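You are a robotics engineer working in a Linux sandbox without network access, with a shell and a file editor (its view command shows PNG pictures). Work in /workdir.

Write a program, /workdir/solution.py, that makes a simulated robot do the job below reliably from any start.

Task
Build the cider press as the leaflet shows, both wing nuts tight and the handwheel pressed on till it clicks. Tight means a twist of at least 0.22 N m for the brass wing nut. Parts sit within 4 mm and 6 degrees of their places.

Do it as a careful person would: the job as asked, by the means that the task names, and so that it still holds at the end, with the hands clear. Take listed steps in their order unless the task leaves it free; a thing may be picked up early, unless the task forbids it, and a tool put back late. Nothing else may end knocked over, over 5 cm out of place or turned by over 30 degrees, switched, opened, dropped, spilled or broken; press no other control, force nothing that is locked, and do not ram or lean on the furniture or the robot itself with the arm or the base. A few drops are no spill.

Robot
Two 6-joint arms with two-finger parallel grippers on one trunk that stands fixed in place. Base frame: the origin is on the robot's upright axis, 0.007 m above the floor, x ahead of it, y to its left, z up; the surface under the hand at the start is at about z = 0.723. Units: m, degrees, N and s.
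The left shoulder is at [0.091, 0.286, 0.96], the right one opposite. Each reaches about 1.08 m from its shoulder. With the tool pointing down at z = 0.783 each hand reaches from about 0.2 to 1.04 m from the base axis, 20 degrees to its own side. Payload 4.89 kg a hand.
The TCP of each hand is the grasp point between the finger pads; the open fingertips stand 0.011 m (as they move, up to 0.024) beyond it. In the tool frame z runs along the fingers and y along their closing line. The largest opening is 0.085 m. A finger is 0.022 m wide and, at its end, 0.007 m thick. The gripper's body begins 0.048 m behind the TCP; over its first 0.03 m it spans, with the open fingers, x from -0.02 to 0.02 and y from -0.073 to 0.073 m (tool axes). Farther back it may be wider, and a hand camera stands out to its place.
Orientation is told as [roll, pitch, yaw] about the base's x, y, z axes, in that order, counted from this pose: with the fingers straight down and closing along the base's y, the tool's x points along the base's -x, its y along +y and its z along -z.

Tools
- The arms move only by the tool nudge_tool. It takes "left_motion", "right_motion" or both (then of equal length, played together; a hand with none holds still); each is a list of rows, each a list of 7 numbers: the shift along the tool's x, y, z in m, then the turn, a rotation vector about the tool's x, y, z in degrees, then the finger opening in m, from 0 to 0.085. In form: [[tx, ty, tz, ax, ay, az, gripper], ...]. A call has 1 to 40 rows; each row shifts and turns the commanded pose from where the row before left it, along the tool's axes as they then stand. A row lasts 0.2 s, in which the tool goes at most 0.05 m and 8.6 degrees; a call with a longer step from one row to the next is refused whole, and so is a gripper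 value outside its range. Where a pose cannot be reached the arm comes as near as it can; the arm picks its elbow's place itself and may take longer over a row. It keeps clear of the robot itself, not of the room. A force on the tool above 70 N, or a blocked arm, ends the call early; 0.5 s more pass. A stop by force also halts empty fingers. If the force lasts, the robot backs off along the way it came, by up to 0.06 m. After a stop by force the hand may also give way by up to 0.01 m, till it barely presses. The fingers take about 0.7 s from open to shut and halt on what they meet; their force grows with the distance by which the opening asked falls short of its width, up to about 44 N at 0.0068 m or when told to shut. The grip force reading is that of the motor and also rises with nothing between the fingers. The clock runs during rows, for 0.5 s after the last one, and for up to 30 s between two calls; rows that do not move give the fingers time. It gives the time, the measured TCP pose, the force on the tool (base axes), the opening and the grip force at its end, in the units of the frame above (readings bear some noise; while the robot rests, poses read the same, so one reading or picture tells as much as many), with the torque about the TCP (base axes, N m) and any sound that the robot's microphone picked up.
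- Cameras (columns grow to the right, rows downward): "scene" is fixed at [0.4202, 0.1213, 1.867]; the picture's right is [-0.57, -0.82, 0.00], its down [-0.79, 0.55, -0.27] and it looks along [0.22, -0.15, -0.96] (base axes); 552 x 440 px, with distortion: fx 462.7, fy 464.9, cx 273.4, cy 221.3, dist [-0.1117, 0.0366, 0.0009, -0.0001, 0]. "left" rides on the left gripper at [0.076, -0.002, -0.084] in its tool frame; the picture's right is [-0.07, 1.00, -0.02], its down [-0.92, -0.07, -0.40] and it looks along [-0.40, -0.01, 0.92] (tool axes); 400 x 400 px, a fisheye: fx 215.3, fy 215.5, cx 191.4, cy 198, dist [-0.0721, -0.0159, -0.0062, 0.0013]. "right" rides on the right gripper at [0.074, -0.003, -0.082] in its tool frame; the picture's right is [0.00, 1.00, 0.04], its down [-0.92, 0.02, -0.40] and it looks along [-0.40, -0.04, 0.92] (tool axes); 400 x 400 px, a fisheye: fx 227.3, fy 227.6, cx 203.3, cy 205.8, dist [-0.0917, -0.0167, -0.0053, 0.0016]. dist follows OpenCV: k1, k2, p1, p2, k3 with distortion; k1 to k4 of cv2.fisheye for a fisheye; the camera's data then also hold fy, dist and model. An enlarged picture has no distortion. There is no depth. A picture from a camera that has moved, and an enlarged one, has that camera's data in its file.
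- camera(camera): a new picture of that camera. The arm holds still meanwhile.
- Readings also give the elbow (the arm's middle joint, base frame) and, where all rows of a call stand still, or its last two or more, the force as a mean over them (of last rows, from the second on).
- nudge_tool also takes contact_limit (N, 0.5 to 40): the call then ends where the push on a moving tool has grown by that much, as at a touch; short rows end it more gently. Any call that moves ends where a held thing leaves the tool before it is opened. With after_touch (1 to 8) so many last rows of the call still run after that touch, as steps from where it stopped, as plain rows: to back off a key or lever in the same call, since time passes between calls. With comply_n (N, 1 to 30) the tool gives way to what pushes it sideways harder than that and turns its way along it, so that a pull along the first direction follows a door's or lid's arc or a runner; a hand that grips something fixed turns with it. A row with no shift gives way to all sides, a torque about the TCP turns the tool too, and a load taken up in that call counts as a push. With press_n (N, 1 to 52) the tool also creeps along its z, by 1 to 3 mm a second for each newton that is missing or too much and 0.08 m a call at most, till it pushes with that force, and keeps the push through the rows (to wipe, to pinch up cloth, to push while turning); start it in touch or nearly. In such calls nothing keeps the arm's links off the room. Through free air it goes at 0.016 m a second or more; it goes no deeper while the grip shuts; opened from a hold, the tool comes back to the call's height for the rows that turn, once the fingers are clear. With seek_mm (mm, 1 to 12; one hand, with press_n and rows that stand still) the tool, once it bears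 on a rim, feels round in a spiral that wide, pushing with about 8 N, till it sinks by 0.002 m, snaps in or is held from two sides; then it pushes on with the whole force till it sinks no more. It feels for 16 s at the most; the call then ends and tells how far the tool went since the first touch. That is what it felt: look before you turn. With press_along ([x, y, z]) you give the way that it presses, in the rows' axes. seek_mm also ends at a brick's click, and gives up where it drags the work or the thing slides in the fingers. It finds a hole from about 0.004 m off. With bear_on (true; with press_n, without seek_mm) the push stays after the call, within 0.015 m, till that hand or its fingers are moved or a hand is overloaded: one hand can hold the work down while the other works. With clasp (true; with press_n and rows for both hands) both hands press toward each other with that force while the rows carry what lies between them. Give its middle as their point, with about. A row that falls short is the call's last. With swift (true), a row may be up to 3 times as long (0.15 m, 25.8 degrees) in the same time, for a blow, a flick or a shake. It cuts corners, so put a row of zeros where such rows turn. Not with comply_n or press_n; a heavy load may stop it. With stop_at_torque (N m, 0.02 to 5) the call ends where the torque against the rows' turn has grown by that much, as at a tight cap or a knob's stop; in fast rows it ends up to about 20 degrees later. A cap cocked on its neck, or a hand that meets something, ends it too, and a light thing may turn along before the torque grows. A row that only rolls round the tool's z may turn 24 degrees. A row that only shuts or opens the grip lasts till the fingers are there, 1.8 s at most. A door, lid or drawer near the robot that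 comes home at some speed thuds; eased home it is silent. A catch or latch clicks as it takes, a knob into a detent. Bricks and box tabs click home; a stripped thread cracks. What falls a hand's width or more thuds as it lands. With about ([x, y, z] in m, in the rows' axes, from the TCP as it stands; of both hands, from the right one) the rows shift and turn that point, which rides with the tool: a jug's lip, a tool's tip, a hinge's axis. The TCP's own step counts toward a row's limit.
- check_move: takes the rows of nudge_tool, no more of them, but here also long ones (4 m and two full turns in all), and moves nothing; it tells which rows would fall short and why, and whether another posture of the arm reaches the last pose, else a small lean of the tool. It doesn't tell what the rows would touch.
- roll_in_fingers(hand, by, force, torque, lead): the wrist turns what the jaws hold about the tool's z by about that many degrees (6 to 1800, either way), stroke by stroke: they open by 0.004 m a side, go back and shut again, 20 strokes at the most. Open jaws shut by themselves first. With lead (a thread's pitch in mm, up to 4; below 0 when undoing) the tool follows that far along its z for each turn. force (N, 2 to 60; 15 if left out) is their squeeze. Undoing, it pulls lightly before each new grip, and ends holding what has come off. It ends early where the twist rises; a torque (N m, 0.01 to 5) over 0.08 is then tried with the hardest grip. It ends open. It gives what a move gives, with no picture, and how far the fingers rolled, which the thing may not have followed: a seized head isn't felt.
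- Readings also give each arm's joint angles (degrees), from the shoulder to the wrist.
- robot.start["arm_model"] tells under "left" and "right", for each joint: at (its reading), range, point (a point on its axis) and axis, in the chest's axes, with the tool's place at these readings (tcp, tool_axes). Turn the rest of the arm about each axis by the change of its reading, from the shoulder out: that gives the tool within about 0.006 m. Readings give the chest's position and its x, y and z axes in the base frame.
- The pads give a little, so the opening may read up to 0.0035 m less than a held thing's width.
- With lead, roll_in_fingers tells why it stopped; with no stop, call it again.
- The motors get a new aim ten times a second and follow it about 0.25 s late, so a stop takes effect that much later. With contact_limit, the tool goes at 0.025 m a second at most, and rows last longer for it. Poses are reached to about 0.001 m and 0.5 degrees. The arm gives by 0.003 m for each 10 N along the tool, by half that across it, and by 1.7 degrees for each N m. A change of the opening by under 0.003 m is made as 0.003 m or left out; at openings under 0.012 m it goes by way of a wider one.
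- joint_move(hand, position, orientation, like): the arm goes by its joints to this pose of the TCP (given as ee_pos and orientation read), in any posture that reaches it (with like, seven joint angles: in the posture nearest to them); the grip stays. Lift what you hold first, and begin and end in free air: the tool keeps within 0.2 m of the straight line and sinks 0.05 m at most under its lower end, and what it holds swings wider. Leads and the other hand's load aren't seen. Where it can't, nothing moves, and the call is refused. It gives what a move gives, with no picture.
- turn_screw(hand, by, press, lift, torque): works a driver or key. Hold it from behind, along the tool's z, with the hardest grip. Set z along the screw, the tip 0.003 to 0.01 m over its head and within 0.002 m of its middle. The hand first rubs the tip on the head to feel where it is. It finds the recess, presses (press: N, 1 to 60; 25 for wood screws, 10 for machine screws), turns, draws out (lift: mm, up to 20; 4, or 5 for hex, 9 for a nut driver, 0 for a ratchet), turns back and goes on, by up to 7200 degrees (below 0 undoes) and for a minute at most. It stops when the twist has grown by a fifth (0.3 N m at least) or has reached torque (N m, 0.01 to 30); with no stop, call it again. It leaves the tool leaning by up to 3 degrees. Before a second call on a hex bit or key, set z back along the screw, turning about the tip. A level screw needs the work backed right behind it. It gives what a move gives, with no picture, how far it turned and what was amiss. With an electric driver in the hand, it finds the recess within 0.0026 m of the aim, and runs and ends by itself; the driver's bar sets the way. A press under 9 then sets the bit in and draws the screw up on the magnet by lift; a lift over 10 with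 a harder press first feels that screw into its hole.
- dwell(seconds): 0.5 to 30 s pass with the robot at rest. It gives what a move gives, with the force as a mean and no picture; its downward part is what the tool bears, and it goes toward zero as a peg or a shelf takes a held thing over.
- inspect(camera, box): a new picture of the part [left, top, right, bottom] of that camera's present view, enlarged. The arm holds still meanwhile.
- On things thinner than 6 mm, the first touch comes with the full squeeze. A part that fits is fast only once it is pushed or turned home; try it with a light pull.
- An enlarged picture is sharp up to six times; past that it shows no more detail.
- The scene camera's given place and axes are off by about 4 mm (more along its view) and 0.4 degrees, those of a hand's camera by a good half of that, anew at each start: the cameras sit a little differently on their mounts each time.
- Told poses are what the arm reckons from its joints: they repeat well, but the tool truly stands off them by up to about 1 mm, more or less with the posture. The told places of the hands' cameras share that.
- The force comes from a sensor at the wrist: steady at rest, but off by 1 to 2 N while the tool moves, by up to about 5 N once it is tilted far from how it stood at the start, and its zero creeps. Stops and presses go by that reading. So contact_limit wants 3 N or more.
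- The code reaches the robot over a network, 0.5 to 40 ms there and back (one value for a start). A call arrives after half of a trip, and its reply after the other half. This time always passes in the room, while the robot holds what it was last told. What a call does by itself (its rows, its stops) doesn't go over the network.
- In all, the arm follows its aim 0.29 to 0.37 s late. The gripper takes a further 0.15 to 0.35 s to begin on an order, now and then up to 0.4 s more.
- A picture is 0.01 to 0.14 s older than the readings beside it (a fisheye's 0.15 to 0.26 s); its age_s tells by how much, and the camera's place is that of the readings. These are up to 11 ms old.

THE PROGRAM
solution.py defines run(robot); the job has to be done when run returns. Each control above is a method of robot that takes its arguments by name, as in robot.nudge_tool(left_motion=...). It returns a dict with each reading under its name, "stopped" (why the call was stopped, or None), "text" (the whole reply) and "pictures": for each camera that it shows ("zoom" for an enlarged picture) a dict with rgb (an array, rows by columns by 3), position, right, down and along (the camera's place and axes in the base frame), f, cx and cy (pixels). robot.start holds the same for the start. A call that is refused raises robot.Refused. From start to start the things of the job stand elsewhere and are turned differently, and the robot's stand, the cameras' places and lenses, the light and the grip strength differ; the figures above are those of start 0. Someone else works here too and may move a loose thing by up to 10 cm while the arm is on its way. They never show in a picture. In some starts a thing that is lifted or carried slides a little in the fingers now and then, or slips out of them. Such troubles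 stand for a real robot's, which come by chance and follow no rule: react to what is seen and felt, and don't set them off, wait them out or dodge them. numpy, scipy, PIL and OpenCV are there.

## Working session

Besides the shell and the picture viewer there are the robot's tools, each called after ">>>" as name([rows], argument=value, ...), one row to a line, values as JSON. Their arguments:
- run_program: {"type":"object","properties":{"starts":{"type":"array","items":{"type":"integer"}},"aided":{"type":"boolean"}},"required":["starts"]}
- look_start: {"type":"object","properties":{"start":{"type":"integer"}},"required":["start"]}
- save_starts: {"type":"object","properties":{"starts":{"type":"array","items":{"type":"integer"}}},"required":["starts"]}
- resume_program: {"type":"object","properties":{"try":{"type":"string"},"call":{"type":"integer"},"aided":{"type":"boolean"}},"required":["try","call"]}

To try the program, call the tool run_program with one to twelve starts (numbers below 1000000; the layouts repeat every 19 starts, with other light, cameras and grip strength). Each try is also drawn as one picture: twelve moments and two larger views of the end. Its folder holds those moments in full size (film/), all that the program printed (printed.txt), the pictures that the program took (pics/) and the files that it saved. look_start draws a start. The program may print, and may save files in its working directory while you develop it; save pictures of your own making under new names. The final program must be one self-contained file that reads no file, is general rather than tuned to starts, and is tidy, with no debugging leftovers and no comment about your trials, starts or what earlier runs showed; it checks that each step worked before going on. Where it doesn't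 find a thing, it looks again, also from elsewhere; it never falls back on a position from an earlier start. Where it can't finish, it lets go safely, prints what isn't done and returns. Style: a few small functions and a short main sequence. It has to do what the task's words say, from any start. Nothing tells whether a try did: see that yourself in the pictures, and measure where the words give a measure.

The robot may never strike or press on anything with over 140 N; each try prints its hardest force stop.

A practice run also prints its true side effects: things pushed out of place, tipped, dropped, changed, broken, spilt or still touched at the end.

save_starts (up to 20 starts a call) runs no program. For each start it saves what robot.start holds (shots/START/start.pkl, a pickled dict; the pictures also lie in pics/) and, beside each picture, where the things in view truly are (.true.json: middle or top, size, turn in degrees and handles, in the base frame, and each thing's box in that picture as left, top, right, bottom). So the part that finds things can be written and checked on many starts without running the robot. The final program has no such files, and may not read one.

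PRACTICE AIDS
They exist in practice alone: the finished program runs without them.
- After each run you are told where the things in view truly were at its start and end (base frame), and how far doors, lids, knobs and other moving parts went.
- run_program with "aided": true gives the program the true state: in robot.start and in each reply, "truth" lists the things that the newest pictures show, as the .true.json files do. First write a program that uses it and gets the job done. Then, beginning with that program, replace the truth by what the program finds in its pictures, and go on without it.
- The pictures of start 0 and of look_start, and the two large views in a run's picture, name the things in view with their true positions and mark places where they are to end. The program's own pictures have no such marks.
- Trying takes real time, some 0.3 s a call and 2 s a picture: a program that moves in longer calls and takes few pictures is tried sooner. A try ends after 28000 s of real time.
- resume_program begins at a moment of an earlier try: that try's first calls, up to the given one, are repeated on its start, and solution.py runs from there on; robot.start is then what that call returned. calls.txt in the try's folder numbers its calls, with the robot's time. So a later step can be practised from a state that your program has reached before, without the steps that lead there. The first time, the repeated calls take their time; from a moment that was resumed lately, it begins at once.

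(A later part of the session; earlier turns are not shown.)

```bash
cd /workdir && cat src/60_plan.py src/70_job.py
```

```text
# ---------------------------------------------------------------- planning

Move = namedtuple("Move", "cost arm grip part start goal")
BACK = shift(-60 * Z)
SPARE_SPOTS = (-70, 135), (-60, 375), (65, 150), (65, 240), (65, 330), (130, 270)


class Room:
    """The free room between the things on the table."""

    def __init__(self, bench, but=None):
        self.table, self.points = bench.table, np.vstack([thing.cloud for thing in bench.things(but)])
        self.tree = cKDTree(self.points)

    def gap(self, points):
        return min(self.tree.query(points, distance_upper_bound=80)[0].min(), self.table.gap(points, 80).min())

    def clearance(self, arm, pose, opening):
        fingers, camera = hand(opening).at(pose), CAMERA.at(pose)
        return min(self.table.gap(fingers.cloud).min() + 1.5, fingers.gap(self.points).min(),
                   self.table.gap(camera.cloud).min() - 5, camera.gap(self.points).min() - 5,
                   self.gap(arm.bones(pose)) - 55)

    def clearances(self, arm, part, grip):
        """Those met as the open hand comes to the part, and as the shut one rises with it."""
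        pose = part.pose @ grip.pose
        for back in range(0, 61, 15):
            yield self.clearance(arm, pose @ shift(-back * Z), grip.opening)
            yield 8 * hand(grip.opening).at(pose @ shift(-back * Z)).gap(part.cloud).min()
        for raised in arm.ascent(pose, 125):
            yield self.clearance(arm, raised, grip.width) + 2
            if norm(raised[:2, 3] - pose[:2, 3]) > 1:
                yield self.gap(part.at(raised @ inv(grip.pose)).cloud)

    def lets_pass(self, arm, pose, margin):
        if arm.held and self.gap(arm.load(pose).cloud) < margin:
            return False
        return self.clearance(arm, pose, round(arm.width if arm.held else arm.opening)) > margin

    def route(self, arm, goal, margin):
        """The ways up from the hand and from the goal, to the least height at which the way between them is free."""
        for height in max(arm.aim[2, 3], goal[2, 3]) + np.arange(0, 300, 20):
            up, down = (arm.ascent(pose, height - pose[2, 3]) for pose in (arm.aim, goal))
            if all(self.lets_pass(arm, pose, margin) for pose in up[-1:] + arm.path(up[-1], down[-1], 1.6 * margin)):
                break
        return up, down


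def travel(bench, arm, goal):
    """Takes the hand up, across and down to the goal."""
    if norm(untwist(inv(goal) @ arm.at)) > 2:
        up, down = Room(bench).route(arm, goal, 15)
        arm.go(*up, up[-1], down[-1], *down[::-1], rest=2)


def leave_edge(bench, arm):
    """Carries a part that stood near the table's front edge to the middle of the board, no higher than need be."""
    way = 60 - apply(inv(bench.table.pose), arm.load(arm.aim).middle)[0]
    if way > 20:
        up, down = Room(bench).route(arm, shift(way * bench.table.pose[:3, 0] + 25 * Z) @ arm.aim, 8)
        arm.go(*up, up[-1], up[-1], down[-1], pace=30)


def call(bench, point):
    """The arm that is nearer to the point; the other one makes way."""
    idle = bench.other(bench.nearer(point))
    travel(bench, idle, idle.home)
    return bench.other(idle)


def awkwardness(arm, poses, lift):
    """What it costs to bring the hand to these poses and to lift it straight up from there."""
    tilt, spin = angle(poses[..., :3, 2], -Z), abs(arm.spin(poses))
    stretch = np.max([arm.stretch(p) for p in (poses, shift(lift * Z) @ poses)], 0)
    cost = tilt / 10 + (tilt / 30) ** 2 + (spin / 120) ** 2 + np.maximum(stretch - 780, 0) / 10
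    return np.where((tilt < 72) & (spin < 165) & (stretch < STRETCH), cost, np.inf)


def misses(bench, poses):
    """How often a grip has failed at about each of these poses."""
    return sum((abs(abs(inv(missed) @ poses) - np.eye(4)) < [0.3, 0.3, 0.3, 5]).all((-1, -2)) for missed in bench.missed)


def best_end(room, arm, part, grip, poses, costs, limit):
    """Of these poses of the part, the one at which the hand has the easiest time: (cost, pose)."""
    best = limit, None
    for index in np.argsort(costs):
        if costs[index] >= best[0]:
            break
        cost = 0
        for clearance in room.clearances(arm, part.at(poses[index]), grip):
            cost = max(cost, costs[index] + np.interp(clearance, [-1, 1.5, 2, 3, 6], [120, 30, 4, 2, 0]))
            if cost >= best[0]:
                break
        else:
            best = cost, poses[index]
    return best


def best_move(bench, parts, grips, goals, limit):
    """The easiest way to bring one of these like parts to one of the goals (pose, cost) in a single grip, or None."""
    best, kind = Move(limit, *[None] * 5), parts[0]
    holds, doubts = np.array([[grip.pose] for grip in grips]), np.array([[grip.cost] for grip in grips])
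    ends, tolls = map(np.array, zip(*[(pose @ alike, cost) for pose, cost in goals for alike in kind.turns]))
    rooms, options = {part: Room(bench, part) for part in parts + [None]}, []
    placing = cache(lambda arm, g: awkwardness(arm, ends @ holds[g], kind.entry + 8) + tolls)
    best_goal = cache(lambda arm, g: best_end(rooms[None], arm, kind, grips[g], ends, placing(arm, g), best.cost))
    for part, arm in product(parts, bench.arms):
        poses, way = part.pose @ kind.turns @ holds, norm(part.middle - ends[tolls.argmin(), :3, 3])
        in_front = min(max(other.middle[0] for other in parts) - part.middle[0], 150)
        taking = awkwardness(arm, poses, 30) + doubts + 12 * misses(bench, poses) + way / 100 + in_front / 15
        options += [(taking[g].min() + placing(arm, g).min(), part, arm, g, taking[g])
                    for g in np.flatnonzero(taking.min(1) < np.inf)]
    for least, part, arm, g, taking in sorted(options, key=lambda option: option[0]):
        if least + 1 >= best.cost:
            break
        cost, start = best_end(rooms[part], arm, kind, grips[g], part.pose @ kind.turns, taking, best.cost)
        if cost < best.cost and cost + best_goal(arm, g)[0] < best.cost:
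            best = Move(cost + best_goal(arm, g)[0], arm, grips[g], part, start, best_goal(arm, g)[1])
    return best if best.arm else None


def spare_places(bench, kind, lie):
    """Poses in which a part could be put down on a free spot of the board, with the cost of a crowded spot."""
    room = Room(bench)
    spots = [(x, side * y, 0) for x, y in SPARE_SPOTS for side in (1, -1)]
    yaws = [0] if len(kind.turns) == len(ROUND) else range(-165, 180, 30)
    parts = [kind.at(bench.table.pose @ shift(spot) @ turn(yaw * Z) @ lie) for spot, yaw in product(spots, yaws)]
    return [(part.pose, max(90 - room.tree.query(part.middle + 70 * Z)[0], 0) / 4) for part in parts
            if room.tree.query(part.cloud)[0].min() > 12 and room.table.gap(part.cloud + Z).min() > 0]


def onward(bench, kind, start, goal):
    """About what it costs to bring a part from there to the goal with a firm grip."""
    holds = np.array([[grip.pose] for grip in kind.grips if grip.firm and grip.cost < 12])
    return min(sum(awkwardness(arm, pose @ kind.turns @ holds, 30).min(1) for pose in (start, goal)).min()
               for arm in bench.arms)


def detours(bench, kind, goal):
    """Places to put a part down on its way to the goal, with their costs: first upright ones, then lying ones."""
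    yield [(pose, cost + 2 * onward(bench, kind, pose @ inv(landing), goal))
           for landing in kind.landings for pose, cost in spare_places(bench, kind, landing)]
    yield [(pose, cost + norm(pose[:3, 3] - goal[:3, 3]) / 100 + 4 * pose[0, 2] + 4)
           for rest in kind.rests[1:] for pose, cost in spare_places(bench, kind, rest.pose)]


def plan(bench, parts, goal):
    """The next move toward the goal, and whether it gets there or only to a place from which another grip can."""
    parts = sorted(parts, key=lambda part: norm(part.middle - goal[:3, 3]))
    for limit in (35, 120):
        if move := best_move(bench, parts, [grip for grip in parts[0].grips if grip.firm], [(goal, 0)], limit):
            return move, True
        for part in parts:
            for places in filter(None, detours(bench, part, goal)):
                if move := best_move(bench, [part], part.grips, places, limit):
                    return move, False
    raise Trouble(f"no hand can get at the {parts[0].name}")


def way_out(bench, move):
    """The move, turned aside to a spare place or else back to where the part came from."""
    places = spare_places(bench, move.part, UPRIGHT) + [(move.start, 20)]
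    poses, tolls = map(np.array, zip(*[(pose @ alike, cost) for pose, cost in places for alike in move.part.turns]))
    costs = awkwardness(move.arm, poses @ move.grip.pose, 30) + tolls
    return move._replace(goal=best_end(Room(bench), move.arm, move.part, move.grip, poses, costs, np.inf)[1])


# ---------------------------------------------------------------- handling parts

TIGHT = 0.4


def draw_near(bench):
    """Where the far pockets are out of easy reach, hooks the shut fingers into the ring and pulls the base a little."""
    base, arm = bench.base, bench.nearer(bench.base.middle)
    above = np.array([base.pose @ shift(55 * polar(a) + 136 * Z) @ DOWN for a in range(0, 360, 10)])
    pull = min(np.min([a.stretch(above) for a in bench.arms], 0).max() - STRETCH + 15, 38)
    if pull > 12:
        hook = base.pose @ shift((26 + tip_depth(0)) * Z) @ DOWN
        arm.grip(0)
        travel(bench, arm, hook)
        arm.move(hook @ shift((45 * base.scale - 11 + pull) * X), pace=4, rest=2)
        bench.base = base.at(base.pose @ shift(-pull * X))
        arm.go(hook @ shift(pull * X), rest=2)
        arm.go(*arm.ascent(arm.aim, 100))


def take(bench, move):
    """Picks the part up, after a last look that it is still there."""
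    arm, grip, part = move.arm, move.grip, move.part.at(move.start)
    travel(bench, bench.other(arm), bench.other(arm).home)
    arm.opening = grip.opening
    travel(bench, arm, arm.ascent(part.pose @ grip.pose @ BACK, 0)[0])
    part = part.refined([arm.look(part.cloud, 10)], [2, 2, 0.3, 0.3, 0.3, 2], (4, 3, 2), bench.cover(move.part))
    if part.support < 0.35:
        raise Trouble(f"the {part.name} isn't where it was")
    pose = part.pose @ grip.pose
    arm.move(pose @ shift(-30 * Z), pose, contact_limit=6)
    if norm(arm.at[:3, 3] - pose[:3, 3]) < 3:
        arm.grip(0)
    if not -2.5 < arm.width - grip.width < 2:
        bench.missed.append(pose)
        raise Trouble(f"the fingers didn't get the {part.name}")
    arm.held = part.at(inv(grip.pose))


def let_go(arm, opening):
    arm.grip(opening)
    arm.held = None
    arm.move(*[arm.ascent(arm.aim @ shift(-back * Z), 0)[0] for back in (20, 40, 60)])


def set_down(bench, move):
    """Puts the held part down on the board."""
    arm = move.arm
    pose = move.goal @ inv(arm.held.pose)
    travel(bench, bench.other(arm), bench.other(arm).home)
    travel(bench, arm, shift(15 * Z) @ pose)
    arm.move(shift(-4 * Z) @ pose, pace=2, contact_limit=4)
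    tips_up = angle(move.goal[:3, 2], Z) < 30
    bench.loose.append(move.part.at(frame(move.goal[:3, 3], Z, move.goal[:3, 0]) if tips_up else move.goal))
    let_go(arm, move.grip.opening)


def lookout(bench, arm, swing=0):
    """A pose from which this hand's camera sees the press from the side, swung outward round it by so much."""
    middle = apply(bench.base.pose, 100 * Z)
    return shift(middle) @ turn(-arm.side * swing * Z) @ shift(-middle) @ arm.viewpoint(middle, 430, 60)


def watch(bench, arm, pose):
    arm.opening = OPEN
    travel(bench, arm, pose)


def measure(bench, arm):
    """Finds with both hands' cameras how the held part sits in the fingers; returns how far the hand truly is off.

    The twelve numbers fitted are the shifts of this hand and of the other one, and the part's play in the fingers."""
    part, cover = arm.load(arm.at), bench.cover()
    views = [a.look(part.cloud, 25) for a in (arm, bench.other(arm))]
    exact = [bench.base] + named(bench.built, "screw beam")
    press = {v: np.vstack([thing.outline(v, bench.cover(thing) + [part]) for thing in exact]) for v in views}
    camera = lambda x, view: shift(-x[:3] if view is views[0] else -x[3:6])
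    posed = lambda x: shift(x[:3]) @ arm.at @ twist(x[6:]) @ arm.held.pose

    def fitted(slide, tilt):
        x = np.r_[np.zeros(6), -slide * arm.at[2, :3], tilt * Y]
        for reaches in ((4, 3, 2), (1.5, 1, 0.8)):
            held = {v: moved(inv(posed(x)), part.at(posed(x)).outline(v, cover)) for v in views}
            outline_of = lambda x, v: moved(camera(x, v), np.vstack([press[v], moved(posed(x), held[v])]))
            x, _ = fit(views, outline_of, [0.8] * 6 + [3, 0.3, 3, 1, 3, 1], reaches, x)
        return np.mean([support(v, moved(camera(x, v) @ posed(x), held[v])) for v in views]), x

    fits = map(fitted, (0, 4, 8, 12, 1, 1), (0, 0, 0, 0, 4, -4))
    share, x = max(fits, key=lambda found: found[0] - 0.005 * norm(found[1][6:9]) - 0.03 * norm(found[1][9:]))
    if share < 0.3:
        raise Trouble(f"the {part.name} isn't over the press as it should be")
    arm.held = part.at(twist(x[6:]) @ arm.held.pose)
    return shift(x[:3])


def seat(bench, move):
    """Lowers the held part into its seat; where it stands on the rim, lifts it and tries a little beside."""
    arm, hover, threaded = move.arm, shift((move.part.entry + 7) * Z), move.part.name == "wing nut"
    goal = move.goal @ turn(threaded * (arm.spin(move.goal @ move.grip.pose) + 100) * Z)
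    leave_edge(bench, arm)
    travel(bench, arm, arm.ascent(hover @ goal @ inv(arm.held.pose), 8)[-1])
    lookouts = [lookout(bench, bench.other(arm), swing) for swing in (0, 50, 25)]
    lookouts.sort(key=lambda pose: -min(abs(pose[:3, 2] @ arm.at[:3, 1]), 0.5))
    for attempt in range(10):
        watch(bench, bench.other(arm), lookouts[attempt // 2 % 2])
        error = measure(bench, arm)
        pose = shift(0.55 * attempt ** 0.5 * polar(137.5 * attempt)) @ inv(error) @ goal @ inv(arm.held.pose)
        arm.go(hover @ pose, pace=8, rest=2)
        arm.go(hover @ pose)
        arm.move(shift(-8 * Z) @ pose, pace=2, contact_limit=5)
        if threaded:
            arm.play([arm.aim] * 3, press_n=5, comply_n=1.5)
            arm.roll(180, 10, press_n=4, comply_n=1.5, stop_at_torque=0.12)
        if arm.at[2, 3] < pose[2, 3] + min(4, move.part.entry / 2):
            return let_go(arm, move.grip.opening)
        arm.go(shift(5 * Z) @ arm.aim, hover @ pose, pace=8)
    raise Trouble(f"the {move.part.name} doesn't go in")


def carry(bench, step):
    """Brings a part one grip nearer to its seat; tells whether it is there."""
    goal, parts = bench.base.pose @ step.seat, named(bench.loose, step.kind.name)
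    if not (parts := well_seen(parts) or parts):
        raise Trouble(f"no {step.kind.name} is in sight")
    part = plan(bench, parts, goal)[0].part if len(parts) > 1 else parts[0]
    move, final = plan(bench, [examine(bench, part)], goal)
    take(bench, move)
    bench.loose.remove(move.part)
    try:
        (seat if final else set_down)(bench, move)
    finally:
        if move.arm.held:
            set_down(bench, way_out(bench, move))
    return final


def press_views(bench):
    """Views of the whole press from both hands; they also tell whether its base has crept."""
    views = []
    for arm in bench.arms:
        watch(bench, arm, lookout(bench, arm))
    for arm in bench.arms:
        views.append(arm.look(np.vstack([bench.base.cloud, apply(bench.base.pose, 250 * Z)])))
    relocate(bench, views)
    for view in views:
        view.pose[:3, 3] -= align(view, bench.base.outline(view, bench.cover(bench.base)), 1.5, (3, 2, 1))[0]
    return views


def seated(bench, step, views, least):
    """The step's part, if at least this share of its outline shows in its seat."""
    plays = [UPRIGHT] if step.kind.name != "wing nut" else [
        shift(-z * Z) @ turn(a * Z) for z in (1, 4, 7) for a in range(0, 180, 15)]
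    parts = [step.kind.at(bench.base.pose @ step.seat @ play) for play in plays]
    cover = [thing for thing in bench.cover() if norm(thing.middle - parts[0].middle) > 10]
    part = max((p.refined(views, [0.7, 0.7, 1, 1, 1, 3], (3, 2), cover) for p in parts), key=lambda p: p.support)
    return part if part.support >= least else None


def tighten(bench, nut):
    """Turns the wing nut down its stud, half a turn with each grip, till it is tight."""
    grip, arm = nut.grips[0], bench.nearer(nut.middle)
    start = min(nut.pose @ nut.turns, key=lambda pose: abs(arm.spin(pose @ grip.pose) + 75))
    take(bench, Move(0, arm, grip, nut, start, start))
    axis = lambda: apply(arm.at, 30 * Z) + 0.1 * arm.force
    for stroke in range(20):
        before, by = axis(), min(80 - arm.spin(arm.aim), 180)
        giving = {"press_n": 4, "comply_n": 1.5} if stroke < 2 else {"comply_n": 1.5} if stroke < 4 else {}
        if arm.roll(by, 10 if stroke < 7 else 5, stop_at_torque=0.12, **giving) and twist_home(arm):
            nut.pose = arm.at @ inv(grip.pose)
            return let_go(arm, 20)
        centre = (before + axis()) / 2
        again = frame([*centre[:2], arm.at[2, 3] - 0.3 * (stroke >= 2)], -Z, -arm.at[:3, 0])
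        arm.held = None
        if arm.spin(arm.aim) > 10:
            arm.grip(52)
            arm.roll(-180, 22)
            arm.go(again)
            arm.grip(0)
    raise Trouble("the wing nut doesn't get tight")


def twist_home(arm):
    """Turns on in small steps till the twist, read at rest, says tight."""
    while arm.spin(arm.aim) < 165:
        arm.play([arm.aim @ turn(2.5 * Z)] * 3)
        if abs(arm.torque[2]) > TIGHT:
            return True
    return False


def press_home(bench, wheel):
    """Presses on the handwheel's middle with shut fingers till it clicks."""
    top = apply(wheel.pose, 24 * wheel.scale * Z)
    arm, clicked = call(bench, top), False
    pose = arm.posed(top + tip_depth(0) * Z, -Z, 0)
    arm.grip(0)
    travel(bench, arm, shift(15 * Z) @ pose)
    arm.move(shift(-5 * Z) @ pose, pace=2, contact_limit=5)
    for force in (15, 25, 35, 45, 52, 52):
        clicked = "snap" in arm.reply.get("heard", "")
        arm.play([arm.aim] * 6, press_n=force)
        if clicked:
            break
    arm.aim = arm.at
    arm.move(*arm.ascent(arm.at, 40))
    if not clicked:
        raise Trouble("the handwheel doesn't click")
```

```bash
cd /workdir && cat src/90_main.py dbg.py dbg2.py dev.py t29.py t12.py
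```

```text
# ---------------------------------------------------------------- the job

Step = namedtuple("Step", "kind seat fasten", defaults=[None])


def leaflet(bench):
    """The leaflet's steps, one for each part; of the staves' pockets, those hardest to reach come first."""
    scale, far_arm = bench.base.scale, bench.other(bench.nearer(bench.base.middle))
    place = lambda point, yaw=0: shift(scale * point) @ turn(yaw * Z)
    pockets = [place(55.25 * polar(a) + TRAY_FLOOR * Z, a + 90) for a in range(15, 360, 30)]
    pockets.sort(key=lambda pocket: -norm((bench.base.pose @ pocket)[:3, 3] - far_arm.shoulder))
    stave, nut = make_stave(scale), make_nut(scale)
    return [Step(make_hoop(scale), place(TRAY_FLOOR * Z)),
            Step(make_plate(scale), place(TRAY_FLOOR * Z)),
            *[Step(stave, pocket) for pocket in pockets],
            Step(make_top_hoop(scale), place((TRAY_FLOOR + 100 - 13.4) * Z)),
            Step(make_beam(scale), place((POST_SHOULDER - 31.2) * Z, 90)),
            *[Step(nut, place(y * Y + (POST_TIP - 4.5) * Z, 90), tighten) for y in (POST_OUT, -POST_OUT)],
            Step(make_wheel(scale), place((POST_SHOULDER + 47.8) * Z), press_home)]


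def fit_part(bench, step, count):
    """Does one step; with fewer than this count of its parts lying about, one may be in the seat already."""
    part = len(named(bench.loose, step.kind.name)) < count and seated(bench, step, press_views(bench), 0.55)
    if not part and any(carry(bench, step) for _ in range(5)):
        part = seated(bench, step, press_views(bench), 0.25)
    if not part:
        raise Trouble(f"the {step.kind.name} isn't in its place")
    if step.fasten:
        step.fasten(bench, part)
    bench.built.append(part)


def free_hands(bench):
    """Lowers what a hand still holds till it rests, and lets go."""
    for arm in bench.arms:
        if arm.held:
            arm.move(shift((bench.table.pose - arm.aim)[2, 3] * Z) @ arm.aim, pace=5, contact_limit=4)
        if arm.opening < OPEN:
            let_go(arm, min(arm.width + 12, OPEN))


def build(bench, steps):
    """Works the steps off the list; after a mishap it frees the hands and looks over the table anew."""
    for _ in range(15):
        with reported():
            sweep(bench, [step.kind for step in steps])
            while steps:
                fit_part(bench, steps[0], sum(step.kind is steps[0].kind for step in steps))
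                steps.pop(0)
            return
        with reported():
            free_hands(bench)


def run(robot):
    bench = Bench(robot)
    with reported():
        survey(bench)
    if not bench.base:
        return print("Not done: all of the leaflet's steps")
    steps = leaflet(bench)
    with reported():
        draw_near(bench)
    build(bench, steps)
    for arm in bench.arms:
        with reported():
            travel(bench, arm, arm.home)
    print("Not done: " + ", ".join(step.kind.name for step in steps) if steps else "The press is built.")
import pickle, time
_n=[0]; _zoom=zoom
def zoom(robot,camera,lens,pose,fix,points,margin):
    v=_zoom(robot,camera,lens,pose,fix,points,margin); _n[0]+=1; v.n=_n[0]
    pickle.dump((v.lens,fix),open('v%03d.pkl'%_n[0],'wb')); return v
LOG=open('log.txt','w',buffering=1)
np.set_printoptions(precision=2,suppress=True,linewidth=200)
def log(*a): LOG.write(' '.join(map(str,a))+'\n')
def show(arm,tag=''):
    l=arm.reply; log(tag,'t',l['t'],arm.at[:3,3],l[arm.name+'_orientation'],'F',arm.force,'T',arm.torque,'w',round(arm.width,1),l[arm.name+'_finger_force'],(l['stopped'] or '')[11:90],{k:v for k,v in l.items() if not k.startswith(('left_','right_','chest','left joints','right joints','stopped')) and k not in ('text','t','stopped','pictures','truth','arm_model') and 'stopped' not in k} or '')
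def truth(rep,name,near=None):
    ts=[t for t in rep.get('truth',[]) if name in t['name']]
    if near is not None: ts=sorted(ts,key=lambda t:norm(np.array(t['centre'])*1000-near))[:1]
    return [(t['centre'],t['yaw'],t['tilt']) for t in ts]
def box_outline(half,eye,spacing=4):
    out=[]
    for k in range(3):
        i,j=(k+1)%3,(k+2)%3
        for a,b in product((-1,1),repeat=2):
            if a*eye[i]>half[i] or b*eye[j]>half[j]:
                c=np.zeros(3); c[i]=a*half[i]; c[j]=b*half[j]; d=np.eye(3)[k]*half[k]
                out.append(line(c-d,c+d,6 if half[k]<8 else 10))
    return np.vstack(out)
def resumed(robot):
    arms=[]
    for n,(ring,scale,fix,mount,lens) in zip(('left','right'),CAL):
        robot.start.setdefault('pictures',{})[n]=dict(lens,rgb=np.zeros((400,400,3)))
        a=Arm(robot,n); a.ring,a.scale,a.fix,a.mount=ring,scale,fix,mount; arms.append(a)
    return arms
import traceback
FITS=[]; _quiet=[0]; _t0=time.time()
def wrap(owner,name,before=None,after=None):
    f=owner[name] if isinstance(owner,dict) else getattr(owner,name)
    def g(*a,**k):
        if before: before(*a,**k)
        r=f(*a,**k)
        if after: after(r,*a,**k)
        return r
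    if isinstance(owner,dict): owner[name]=g
    else: setattr(owner,name,g)
G=globals(); nm=lambda p:getattr(p,'name','base')
def caller(): return next(f.name for f in traceback.extract_stack()[::-1] if f.name not in ('g','caller','<lambda>','<listcomp>','<genexpr>','move','play','go','roll','grip') and not f.name.startswith('_'))
def _ov(v,o): pickle.dump((v.project(o[:,:3]),0),open('o%03d.pkl'%v.n,'ab'))
def _ref(r,self,views,spread,reaches,others=(),pivot=None):
    c=caller()
    if c not in ('take','sweep'): return
    pv=shift(self.middle) if pivot is None else pivot
    log('  fit',c,views[0].n,'sup %.2f'%r.support,untwist(inv(pv)@r.pose@inv(self.pose)@pv).round(1)[[0,1,5]])
    if c=='take': _ov(views[0],r.outline(views[0],others))
wrap(Shape,'refined',after=_ref)
_last=[0]
wrap(G,'look_twice',after=lambda r,*a:_last.__setitem__(0,r))
def _ex(r,b,p):
    log('  exam',_n[0]-1,'sup %.2f'%r.support,(r.middle-p.middle).round(1),'tilt %.0f'%angle(r.pose[:3,2],Z))
    for v in _last[0]: _ov(v,r.outline(v,b.cover(r)))
wrap(G,'examine',after=_ex)
_b=[0]
wrap(G,'relocate',before=lambda b,v:_b.__setitem__(0,b.base.pose),after=lambda r,b,v:log('  base sup %.2f'%b.base.support,untwist(inv(_b[0])@b.base.pose).round(1)[[0,1,5]]))
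_seated=seated
def seated(b,step,views,least):
    p=_seated(b,step,views,0); log('  seated',views[0].n,p.name[:5],'sup %.2f/%.2f'%(p.support,least),untwist(inv(b.base.pose@step.seat)@p.pose).round(1))
    for v in views: _ov(v,p.outline(v,b.cover()))
    return p if p.support>=least else None
_h=[None]
def _m0(b,a):
    _h[0]=a.held and a.held.pose
    if a.held: pickle.dump((a.name,a.held.name,a.held.pose,a.width,_calls[0]),open('m%03d.pkl'%(_n[0]+1),'wb'))
_v=[]
wrap(Arm,'look',after=lambda v,*a:(_v.append(v),_v.__delitem__(slice(0,-2))))
def _m1(e,b,a):
    o=a.load(a.at).outline(_v[0],b.cover()); _ov(_v[0],o); _ov(_v[1],a.load(a.at).outline(_v[1],b.cover()))
    log('  meas',_n[0]-1,'err',e[:3,3].round(1),'held',untwist(a.held.pose@inv(_h[0])).round(1),'%.2f'%support(_v[0],o))
wrap(G,'measure',before=_m0,after=_m1)
_print=print
def print(*a): log('TROUBLE' if a[0]=='Trouble:' else 'PRINT',*a[a[0]=='Trouble:':]); a[0]=='Trouble:' or _print(*a)
_calls=[0]
def _pl(r,arm,poses,**o):
    c=caller(); l=arm.reply; odd=[k[:40] for k in l if 'reach' in k or 'clear' in k or 'short' in k]
    why='' if not r else 'touch' if 'as much as was asked' in r else r[r.find(')')+2:][:50]
    if (o and c!='take') or r or odd or l.get('heard') or (c=='take' and arm.opening==0) or (c=='twist_home' and abs(arm.torque[2])>.38): log('  mv',c,arm.name[0],'#%d'%_calls[0],arm.at[:3,3].round(1),'dz %.1f'%(arm.at-poses[-1])[2,3],'F',arm.force,'Tz',arm.torque[2],'w %.1f'%arm.width,why,l.get('heard',''),*odd)
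wrap(Arm,'play',after=_pl)
def _state(bench,tag):
    pickle.dump(dict(scale=bench.base.scale,table=bench.table.pose,base=bench.base.pose,built=[(p.name,p.pose) for p in bench.built],loose=[(p.name,p.pose) for p in bench.loose],arms=[(a.fix,a.mount,dict(a.lens,rgb=None)) for a in bench.arms],n=_n[0]),open('s%03d.pkl'%_calls[0],'wb'))
def _plan(r,bench,parts,goal):
    m,final=r; a,c=m.start@m.grip.pose,m.goal@m.grip.pose
    if len(parts)==1: log(' plan',m.arm.name,'c%.0f w%d/%d tilt %.0f/%.0f spin %.0f/%.0f'%(m.cost,m.grip.width,m.grip.opening,angle(a[:3,2],-Z),angle(c[:3,2],-Z),m.arm.spin(a),m.arm.spin(c)),'from',untwist(inv(bench.table.pose)@m.start).round(),'FINAL' if final else untwist(inv(bench.table.pose)@m.goal).round())
wrap(G,'plan',after=_plan)
wrap(G,'carry',before=lambda b,s:(log('STEP',len(b.built),s.kind.name,'call',_calls[0],'real %.0f'%(time.time()-_t0)),_state(b,'')))
wrap(G,'sweep',before=lambda b,k:_state(b,''),after=lambda r,b,k:log('SWEEP',_n[0]-19,len(b.loose),'of',len(k),' '.join('%s%d%s'%(p.name[:2],100*p.support,np.rint(np.r_[apply(inv(b.table.pose),p.middle),angle(p.pose[:3,2],Z)]).astype(int).tolist()) for p in b.loose[::-1] if p.support<.62 or angle(p.pose[:3,2],Z)>15 or p.name[0]=='w')))
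class Counted:
    def __init__(s,r): s._r=r
    def __getattr__(s,n):
        f=getattr(s._r,n)
        if n in ('start','Refused'): return f
        def g(*a,**k): _calls[0]+=1; return f(*a,**k)
        return g
_run=run
def run(robot):
    try: _run(Counted(robot))
    except Exception as e: log(traceback.format_exc()); _print('CRASH',repr(e)[:200])
    finally: log('END real %.0f'%(time.time()-_t0))
import glob, pickle, sys
for _f in sorted(glob.glob('/workdir/src/[0-8]*.py')): exec(compile(open(_f).read(),_f,'exec'))
np.set_printoptions(precision=2,suppress=True,linewidth=170)
def L(f): return pickle.load(open(f if f.endswith('.pkl') else f+'.pkl','rb'))
def draw(v,outlines,k=2,gamma=1,cols=((255,0,255),(255,255,0),(0,255,0),(0,0,255))):
    im=cv2.resize((255*(np.asarray(v.lens['rgb'])/255)**gamma).astype(np.uint8)[:,:,::-1],None,fx=k,fy=k,interpolation=cv2.INTER_CUBIC)
    if isinstance(outlines,np.ndarray): outlines=[outlines]
    for i,E in enumerate(outlines):
        for u,w in np.clip(v.project(E[:,:3]),-5000,5000): cv2.circle(im,(int(((u+.5)*k-.5)*16),int(((w+.5)*k-.5)*16)),16,cols[i%len(cols)],-1,cv2.LINE_AA,4)
    return im
from mont import mont
def V(run,n):
    d=glob.glob(f'/workdir/runs/{run}*')[0] if not run[-1].isdigit() or '_' not in run else f'/workdir/runs/{run}'
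    return View(*L(d+'/v%03d'%n))
def sheet(run,ns,cols=5,size=380):
    ims=[]
    for n in ns:
        im=np.asarray(V(run,n).lens['rgb'])[:,:,::-1].copy(); cv2.putText(im,str(n),(4,16),0,.6,(255,255,0),2); ims.append(im)
    mont(ims,'/workdir/v/m.png',cols,size)
def vray(v,u,w): return unit(v.pose[:3,:3]@[(u-v.lens['cx'])/v.lens['f'],(w-v.lens['cy'])/v.lens['f'],1])
def tri(obs):
    A=np.zeros((3,3));b=np.zeros(3)
    for v,u,w in obs:
        d=vray(v,u,w); M=np.eye(3)-np.outer(d,d); A+=M; b+=M@v.eye
    return np.linalg.solve(A,b)
def onz(v,u,w,z): d=vray(v,u,w); return v.eye+d*(z-v.eye[2])/d[2]
def ortho(v,o,ex,ey,half,n=600,grid=5,c=(0,0),gamma=.7):
    a=(np.arange(n)+.5)/n*2*half-half; U,W=np.meshgrid(a+c[0],-a+c[1])
    im=cv2.remap((255*(np.asarray(v.lens['rgb'])/255)**gamma).astype(np.uint8)[:,:,::-1].copy(),v.project(o+U[...,None]*ex+W[...,None]*ey).astype(np.float32),None,cv2.INTER_CUBIC)
    if not grid: return im
    ov=im.copy(); ks=range(-60,61); q=lambda k:(int(round((k*grid-c[0]+half)/2/half*n-.5)),int(round((c[1]-k*grid+half)/2/half*n-.5)))
    for k in ks: cv2.line(ov,(q(k)[0],0),(q(k)[0],n),(255,255,0),1); cv2.line(ov,(0,q(k)[1]),(n,q(k)[1]),(255,255,0),1)
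    im=cv2.addWeighted(im,.75,ov,.25,0)
    for k in ks: cv2.putText(im,'%g'%(k*grid),(q(k)[0]-8,10),0,.35,(255,255,255),1); cv2.putText(im,'%g'%(k*grid),(0,q(k)[1]+3),0,.35,(255,255,255),1)
    return im
class FakeArm(Arm):
    def __init__(s,name,fix,mount,lens):
        s.name=name; s.side=1 if name=='left' else -1; s.shoulder=np.array([60,420*s.side,960]); s.home=shift([520,480*s.side,1100])@DOWN
        s.at=s.aim=s.home; s.width=s.opening=85; s.held=None; s.fix,s.mount,s.lens=fix,mount,lens
def kinds_of(scale): return {k.name:k for k in (f(scale) for f in (make_hoop,make_plate,make_stave,make_top_hoop,make_beam,make_nut,make_wheel))}
def state(run,call):
    fs=sorted(glob.glob(f'/workdir/runs/{run}/s*.pkl'),key=lambda f:abs(int(f.split('/s')[-1][:-4])-call)); s=L(fs[0]); b=Bench.__new__(Bench); K=kinds_of(s['scale'])
    b.arms=[FakeArm(n,*a) for n,a in zip(('left','right'),s['arms'])]; b.table=make_table(s['scale']).at(s['table']); b.base=make_base(s['scale']).at(s['base'])
    b.built=[K[n].at(p) for n,p in s['built']]; b.loose=[K[n].at(p) for n,p in s['loose']]; b.K=K; b.n=s['n']; b.doubted=[]; b.missed=[]; return b
def rel(b,p): return '%s%d%s'%(p.name[:2],100*p.support,np.rint(np.r_[apply(inv(b.table.pose),p.middle),angle(p.pose[:3,2],Z)]).astype(int).tolist())
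def crops(views,point,half=45,most=4):
    out=[]
    for v in views:
        u,w=v.project(point[None])[0]
        if 5<u<395 and 5<w<395:
            h=half*v.lens['f']/norm(point-v.eye); out.append(cv2.resize(cv2.getRectSubPix(np.asarray(v.lens['rgb'])[:,:,::-1].copy(),(int(2*h),int(2*h)),(float(u),float(w))),(300,300),interpolation=cv2.INTER_CUBIC))
    return (out+[np.zeros((300,300,3),np.uint8)]*most)[:most]
from dev import *
b=state('022_start110',536); p=named(b.loose,'wing nut')[0]; q=p.at(b.table.pose@twist([77,-239,8,-87,-48,73])); b.loose[b.loose.index(p)]=q
S=b.base.scale; m,f=plan(b,[q],b.base.pose@shift(S*np.array([0,-POST_OUT,POST_TIP-4.5]))@turn(90*Z))
a,c=m.start@m.grip.pose,m.goal@m.grip.pose; print(untwist(a).tolist(),untwist(c).tolist()); print(c[:3,2],m.arm.bones(c)[::2].round())
open('e9.py','w').write('''
def run(robot):
    arm=Arm(robot,'right'); a,c=twist(%r),twist(%r)
    def st(t): print(t,arm.at[:3,3].round(),arm.reply['right_joint angles'],arm.reply['right_elbow'],arm.reply['stopped'])
    arm.grip(22); arm.move(shift(170*Z)@a); st('a'); arm.move(shift(130*Z)@c); st('c'); arm.move(shift(5*Z)@c); st('low')
    arm.move(*[arm.ascent(arm.aim @ shift(-back * Z), 0)[0] for back in (20, 40, 60, 80)],pace=10); st('back'); robot.camera(camera='scene'); robot.camera(camera='left')
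'''%(untwist(a).tolist(),untwist(c).tolist()))
from t10 import *
exec(open('src/90_main.py').read())
class R: pass
def bench_of(s):
    B,sc,views,tr=load(s); r=R(); r.start=pickle.load(open('shots/0/start.pkl','rb')); b=Bench(r)
    b.base,b.table=make_base(sc).at(B),make_table(sc).at(B); steps=leaflet(b)
    import dev
    try: b.loose=[next(st.kind for st in steps if st.kind.name==n).at(p) for n,p in L(f'v/loose{s}')]
    except Exception:
        it=iter([views]+[[]]*20); dev.look_twice=lambda *a:next(it); t=time.time(); sweep(b,[st.kind for st in steps]); print('sweep %.0f s'%(time.time()-t),len(b.loose),[int(100*p.support) for p in b.loose[-4:]],[(int(100*p.support),apply(inv(B),p.middle).round(),90-angle(p.pose[:3,:3].T,Z).round()) for p in named(b.loose,'wing nut')])
        pickle.dump([(p.name,p.pose) for p in b.loose],open(f'v/loose{s}.pkl','wb'))
    above = np.array([B @ shift(55 * polar(a) + 136 * Z) @ DOWN for a in range(0, 360, 10)])
    pull = min(np.min([a.stretch(above) for a in b.arms], 0).max() - STRETCH + 15, 38)
    if pull>12: b.base=b.base.at(B@shift(-pull*X))
    return b,steps
def desc(m): 
    a,c=m.start@m.grip.pose,m.goal@m.grip.pose
    return '%s%s c%.0f w%d t%.0f/%.0f'%(m.part.name[:2],m.arm.name[0].upper(),m.cost,m.grip.width,angle(a[:3,2],-Z),angle(c[:3,2],-Z))
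if __name__=='__main__':
  for s in map(int,sys.argv[1:]):
    b,steps=bench_of(s); out=[]
    for st in steps:
        for k in range(4):
            t=time.time()
            try: m,final=plan(b,named(b.loose,st.kind.name),b.base.pose@st.seat)
            except (Trouble,IndexError) as e: out.append('FAIL '+str(e)); break
            if final:
                a=m.arm; a.aim=a.at=m.start@m.grip.pose; a.width=m.grip.width; a.held=m.part.at(inv(m.grip.pose)); b.loose.remove(m.part); a.go=lambda *g,**k:out.append('%d'%((g[-1]-a.aim)[2,3])); leave_edge(b,a); b.loose.append(m.part); a.held=None; a.width=85; a.at=a.home
            out+=[] if m.cost<12 and final else [desc(m)+('' if final else ' REST')+(' %.0fs'%(time.time()-t) if time.time()-t>2 else '')]; b.loose.remove(m.part); (b.built if final else b.loose).append(m.part.at(frame(m.goal[:3,3],Z,m.goal[:3,0]) if angle(m.goal[:3,2],Z)<30 else m.goal))
            if final: break
    print(s,b.base.pose[:2,3].round(),' | '.join(out),flush=True)
```

```bash
cd /workdir && grep -n "STEP 1[67]" -A6 runs/022_start109/log.txt | cut -c1-190 | head -70; ls runs/022_start109/s*.pkl | tail -30 | xargs -n1 basename | tr '\n' ' '
```

```text
152:STEP 16 wing nut call 440 real 1266
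153-  exam 149 sup 0.84 [-0.6 -0.3  0.1] tilt 89
154- plan left c25 w10/22 tilt 42/31 spin -18/-60 from [-125.  295.   -4.  -88.  -16.  -21.] [-61. 372.   3. -20.   3. -15.]
155-  fit take 151 sup 0.83 [-0.4  0.6  0.1]
156-  mv take l #449 [694.  475.9 758.9] dz -0.5 F [-3.6  0.9 -0.1] Tz -0.05 w 10.4  
157-  mv set_down l #451 [760.7 519.1 770.8] dz 3.1 F [ 0.1 -1.5  2.1] Tz -0.05 w 10.4 touch 
158:STEP 16 wing nut call 453 real 1320
159-  exam 152 sup 0.91 [0.5 0.3 0. ] tilt 89
160- plan right c29 w10/22 tilt 19/20 spin -78/18 from [  39. -426.   -4.   29. -117.  122.] [  75. -327.    9.  -62.  -80.   80.]
161-  fit take 154 sup 0.89 [-0.8  0.  -0.1]
162-  mv take r #462 [ 912.2 -278.8  758.9] dz 0.4 F [-0.7 -2.6  0.9] Tz -0.04 w 10.4  
163-  mv set_down r #464 [ 917.5 -142.6  765.3] dz 2.8 F [ 1.4 -2.   0.2] Tz 0.07 w 10.4 touch 
164:STEP 16 wing nut call 466 real 1365
165-  exam 155 sup 0.88 [-1.  -0.  -3.9] tilt 1
166- plan left c10 w4/16 tilt 1/0 spin 25/84 from [-62. 372.  -1.  -0.   1. -10.] FINAL
167-  fit take 157 sup 0.84 [-0.   0.   0.3]
168-  mv take l #475 [741.1 530.6 772.5] dz -0.0 F [ 0.2 -0.8  1.2] Tz 0.01 w 3.6  
169-  meas 158 err [-0.3 -0.4 -0.1] held [ 0.3 -0.  -0.2  0.2  0.1 -0.1] 0.76
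170-  mv seat l #483 [829.5 275.  953.5] dz 9.5 F [0.7 1.5 1.5] Tz -0.01 w 3.6 touch 
--
191:STEP 17 wing nut call 560 real 1821
192-  exam 163 sup 0.86 [ 4.1 -3.9 -1.4] tilt 90
193- plan right c16 w10/22 tilt 16/10 spin 16/15 from [  79. -332.    8.  -48.  -85.   66.] [ -50. -372.    9.  -62.  -80.   80.]
194-  fit take 165 sup 0.88 [-0.1 -0.1 -0.1]
195-  mv take r #569 [ 927.6 -153.7  769. ] dz 0.3 F [ 0.5 -0.2  0.5] Tz 0.0 w 10.4  
196-  mv set_down r #571 [ 802.  -200.2  764.5] dz 2.5 F [ 0.5 -1.1  3.1] Tz 0.0 w 10.4  
197:STEP 17 wing nut call 573 real 1855
198-  exam 166 sup 0.83 [ 3.5  2.2 -1.3] tilt 90
199- plan right c16 w10/22 tilt 18/10 spin -40/-11 from [ -46. -371.    8.  -79.  -69.   93.] [  75. -333.    9.  -76.  -58.   58.]
200-  fit take 168 sup 0.95 [-0.2  0.4 -0.5]
201-  mv take r #581 [ 812.8 -220.5  769.2] dz 0.0 F [ 1.8 -2.1 -0.1] Tz 0.01 w 10.4  
202-  mv set_down r #583 [ 924.5 -170.   764.5] dz 2.5 F [ 1.9 -0.7  0.2] Tz 0.01 w 10.4 touch 
203:STEP 17 wing nut call 585 real 1891
204-  exam 169 sup 0.86 [ 3.9 -1.7 -2. ] tilt 90
205- plan right c16 w10/22 tilt 18/0 spin 42/14 from [  79. -335.    7.  -64.  -68.   45.] [ -50. -372.    9.  -62.  -80.   80.]
206-  fit take 171 sup 0.94 [ 0.  -0.1  0.3]
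207-  mv take r #593 [ 930.9 -145.7  768.8] dz 0.2 F [0.1 0.5 0.2] Tz -0.02 w 10.4  
208-  mv set_down r #595 [ 800.7 -200.2  765.2] dz 2.9 F [ 0.5 -0.2  0.5] Tz -0.01 w 10.4 touch 
209:STEP 17 wing nut call 597 real 1925
210-  exam 172 sup 0.81 [ 0.8 -3.7 -2.1] tilt 90
211- plan right c16 w10/22 tilt 16/10 spin 13/17 from [ -49. -377.    7.  -48.  -84.   65.] [  75. -327.    9.  -62.  -80.   80.]
212-  fit take 174 sup 0.89 [ 0.3  0.1 -0.6]
213-  mv take r #605 [ 805.2 -209.2  768.4] dz 0.3 F [0.5 0.4 1. ] Tz 0.0 w 12.0  
214-TROUBLE the fingers didn't get the wing nut
215-  base sup 0.44 [1.4 1.5 0.2]
--
218:STEP 17 wing nut call 651 real 2034
219-  exam 195 sup 0.76 [0.1 0.2 0.3] tilt 90
220- plan right c21 w10/22 tilt 16/10 spin 6/49 from [ -46. -375.    7.  -43.  -88.   69.] [  75. -333.    9.  -76.  -58.   58.]
221-  fit take 197 sup 0.84 [ 0.   0.  -0.2]
222-  mv take r #659 [ 799.2 -210.4  769.5] dz 0.2 F [-0.1  0.5  0.4] Tz -0.02 w 10.4  
223-  mv set_down r #661 [ 922.6 -132.4  764.4] dz 2.4 F [ 1.6 -0.9 -0.5] Tz 0.0 w 10.4 touch 
224:STEP 17 wing nut call 663 real 2077
225-  exam 198 sup 0.83 [ 0.1  3.8 -2. ] tilt 90
226- plan right c17 w10/22 tilt 16/10 spin -7/-15 from [  76. -329.    7.  -87.  -46.   72.] [ -50. -378.    9.  -76.  -58.   58.]
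227-  fit take 200 sup 0.90 [0.2 0.3 0.4]
228-  mv take r #671 [ 925.1 -159.3  768.2] dz -0.1 F [ 1.8 -1.  -0.7] Tz -0.05 w 10.4  
229-  mv set_down r #673 [ 804.4 -227.1  763.5] dz 1.5 F [ 0.7 -0.3  2.4] Tz 0.02 w 10.4  
230:STEP 17 wing nut call 675 real 2111
231-  exam 201 sup 0.81 [ 4.7  4.7 -1.5] tilt 89
232- plan right c15 w10/22 tilt 16/10 spin -12/-11 from [ -45. -373.    7.  -86.  -47.   74.] [  75. -333.    9.  -76.  -58.   58.]
233-  fit take 203 sup 0.85 [-0.4 -0.1  0.1]
234-  mv take r #683 [ 809.5 -215.6  768.4] dz -0.3 F [ 1.5 -1.1 -1.2] Tz -0.04 w 10.4  
235-  mv set_down r #685 [ 924.7 -170.   763.7] dz 1.7 F [ 1.1 -0.7  0.4] Tz 0.02 w 10.4 touch 
236:STEP 17 wing nut call 687 real 2148
237-  exam 204 sup 0.86 [ 4.3 -1.5 -1.9] tilt 90
238- plan right c16 w10/22 tilt 18/0 spin 42/14 from [  79. -335.    7.  -64.  -68.   45.] [ -50. -372.    9.  -62.  -80.   80.]
239-  fit take 206 sup 0.93 [-0.1 -0.4  0. ]
240-  mv take r #695 [ 931.6 -146.4  769. ] dz 0.1 F [-0.3  0.9  0.8] Tz -0.02 w 10.4  
241-  mv set_down r #697 [ 800.7 -199.4  765.1] dz 2.8 F [0.8 0.3 0.4] Tz -0.01 w 10.4 touch 
s440.pkl s453.pkl s466.pkl s560.pkl s573.pkl s585.pkl s597.pkl s609.pkl s651.pkl s663.pkl s675.pkl s687.pkl s699.pkl s713.pkl s755.pkl s767.pkl s779.pkl s791.pkl s803.pkl s817.pkl s859.pkl s871.pkl s883.pkl s895.pkl s907.pkl s921.pkl s963.pkl s975.pkl s987.pkl s999.pkl 
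```

```bash
cd /workdir && grep -n "STEP 13\|^ plan.*\] \[\|TROUBLE\|SWEEP" runs/022_start105/log.txt | cut -c1-190 | head -60; grep -l blocked runs/02[12]*/log.txt
```

```text
3:SWEEP 13 19 of 19 wi53[20, -180, 7, 88] oa57[-83, -304, 49, 0] wi74[-53, 443, -3, 89]
100:TROUBLE the left hand was stopped in row 17 (left hand): the held thing left the tool; the commanded pose is now the measured one
103:SWEEP 106 9 of 9 wi65[20, -177, 7, 89] oa72[59, 217, 9, 89] wi74[-53, 443, -3, 88]
131:STEP 13 oak stave call 407 real 1074
133: plan left c27 w9/21 tilt 30/60 spin -49/46 from [ 33. 175.   9. -45.  81.  44.] [ 65. 330.   0.   0.   0. -45.]
137:STEP 13 oak stave call 420 real 1122
143:TROUBLE the left hand was stopped in row 21 (left hand): the held thing left the tool; the commanded pose is now the measured one
146:SWEEP 153 6 of 6 oa52[41, 133, 3, 90] wi68[19, -177, 7, 89] wi74[-54, 443, -4, 89]
147:STEP 13 oak stave call 472 real 1236
149: plan left c21 w21/33 tilt 2/0 spin 58/13 from [ 61.  88.   4. -89. -20.  17.] [113. 227.   5. -76. -58.  58.]
153:STEP 13 oak stave call 485 real 1294
155: plan left c20 w21/33 tilt 3/0 spin 13/-11 from [113. 226.   4.  64. -79. -82.] [113. 343.   5.  76. -58. -58.]
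159:STEP 13 oak stave call 497 real 1331
161: plan left c18 w21/33 tilt 2/0 spin -12/13 from [114. 342.   4.  77. -57. -60.] [113. 227.   5.  62. -80. -80.]
165:STEP 13 oak stave call 509 real 1363
167: plan left c19 w21/33 tilt 2/0 spin 11/18 from [ 18. 252.   4.  77.  57.  60.] [ 17. 343.   5.  76.  58.  58.]
171:STEP 13 oak stave call 521 real 1397
173: plan left c19 w21/33 tilt 3/0 spin 19/13 from [113. 317.   4.  64. -79. -82.] [113. 227.   5.  62. -80. -80.]
177:TROUBLE the oak stave isn't in its place
180:SWEEP 188 6 of 6 oa64[64, 240, 4, 90] wi68[19, -177, 7, 90] wi77[-54, 443, -3, 89]
181:STEP 13 oak stave call 576 real 1491
183: plan left c20 w21/33 tilt 2/0 spin 11/18 from [ 17. 252.   3.  77.  57.  60.] [ 17. 343.   5.  76.  58.  58.]
187:STEP 13 oak stave call 589 real 1532
189: plan left c18 w21/33 tilt 2/0 spin 19/13 from [113. 317.   4.  63. -79. -82.] [113. 227.   5.  62. -80. -80.]
193:STEP 13 oak stave call 601 real 1563
195: plan left c20 w21/33 tilt 2/0 spin 12/-12 from [114. 228.   3.  64. -79. -82.] [113. 343.   5.  76. -58. -58.]
199:STEP 13 oak stave call 613 real 1594
201: plan left c19 w21/33 tilt 2/0 spin -11/12 from [ 18. 316.   4.  63.  79.  82.] [ 17. 253.   5.  76.  58.  58.]
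205:STEP 13 oak stave call 625 real 1627
207: plan left c20 w21/33 tilt 2/0 spin 12/-12 from [113. 228.   4.  64. -79. -81.] [113. 343.   5.  76. -58. -58.]
211:TROUBLE the oak stave isn't in its place
214:SWEEP 223 6 of 6 wi68[19, -177, 7, 90] oa70[65, 329, 4, 90] wi71[-54, 443, -3, 88]
215:STEP 13 oak stave call 680 real 1720
217: plan left c33 w21/33 tilt 45/45 spin -9/-21 from [114. 341.   5.  77. -57. -60.] [-60. 375.   0.   0.   0. -45.]
221:STEP 13 oak stave call 693 real 1760
250: plan right c31 w10/22 tilt 21/53 spin -144/-114 from [   9. -178.    8.  -87.   52.  -78.] [  62.  241.    3.  -14.   18. -104.]
256: plan left c23 w10/22 tilt 10/61 spin 70/-58 from [-52. 433.  -3. -90.  -8.   8.] [-59. 378.   3.  -4. -29. 163.]
296: plan left c20 w4/16 tilt 0/0 spin 34/-15 from [-58. 379.   0.   0.   0. -25.] [ -70. -135.    0.    0.    0.  -15.]
runs/022_start110/log.txt
```

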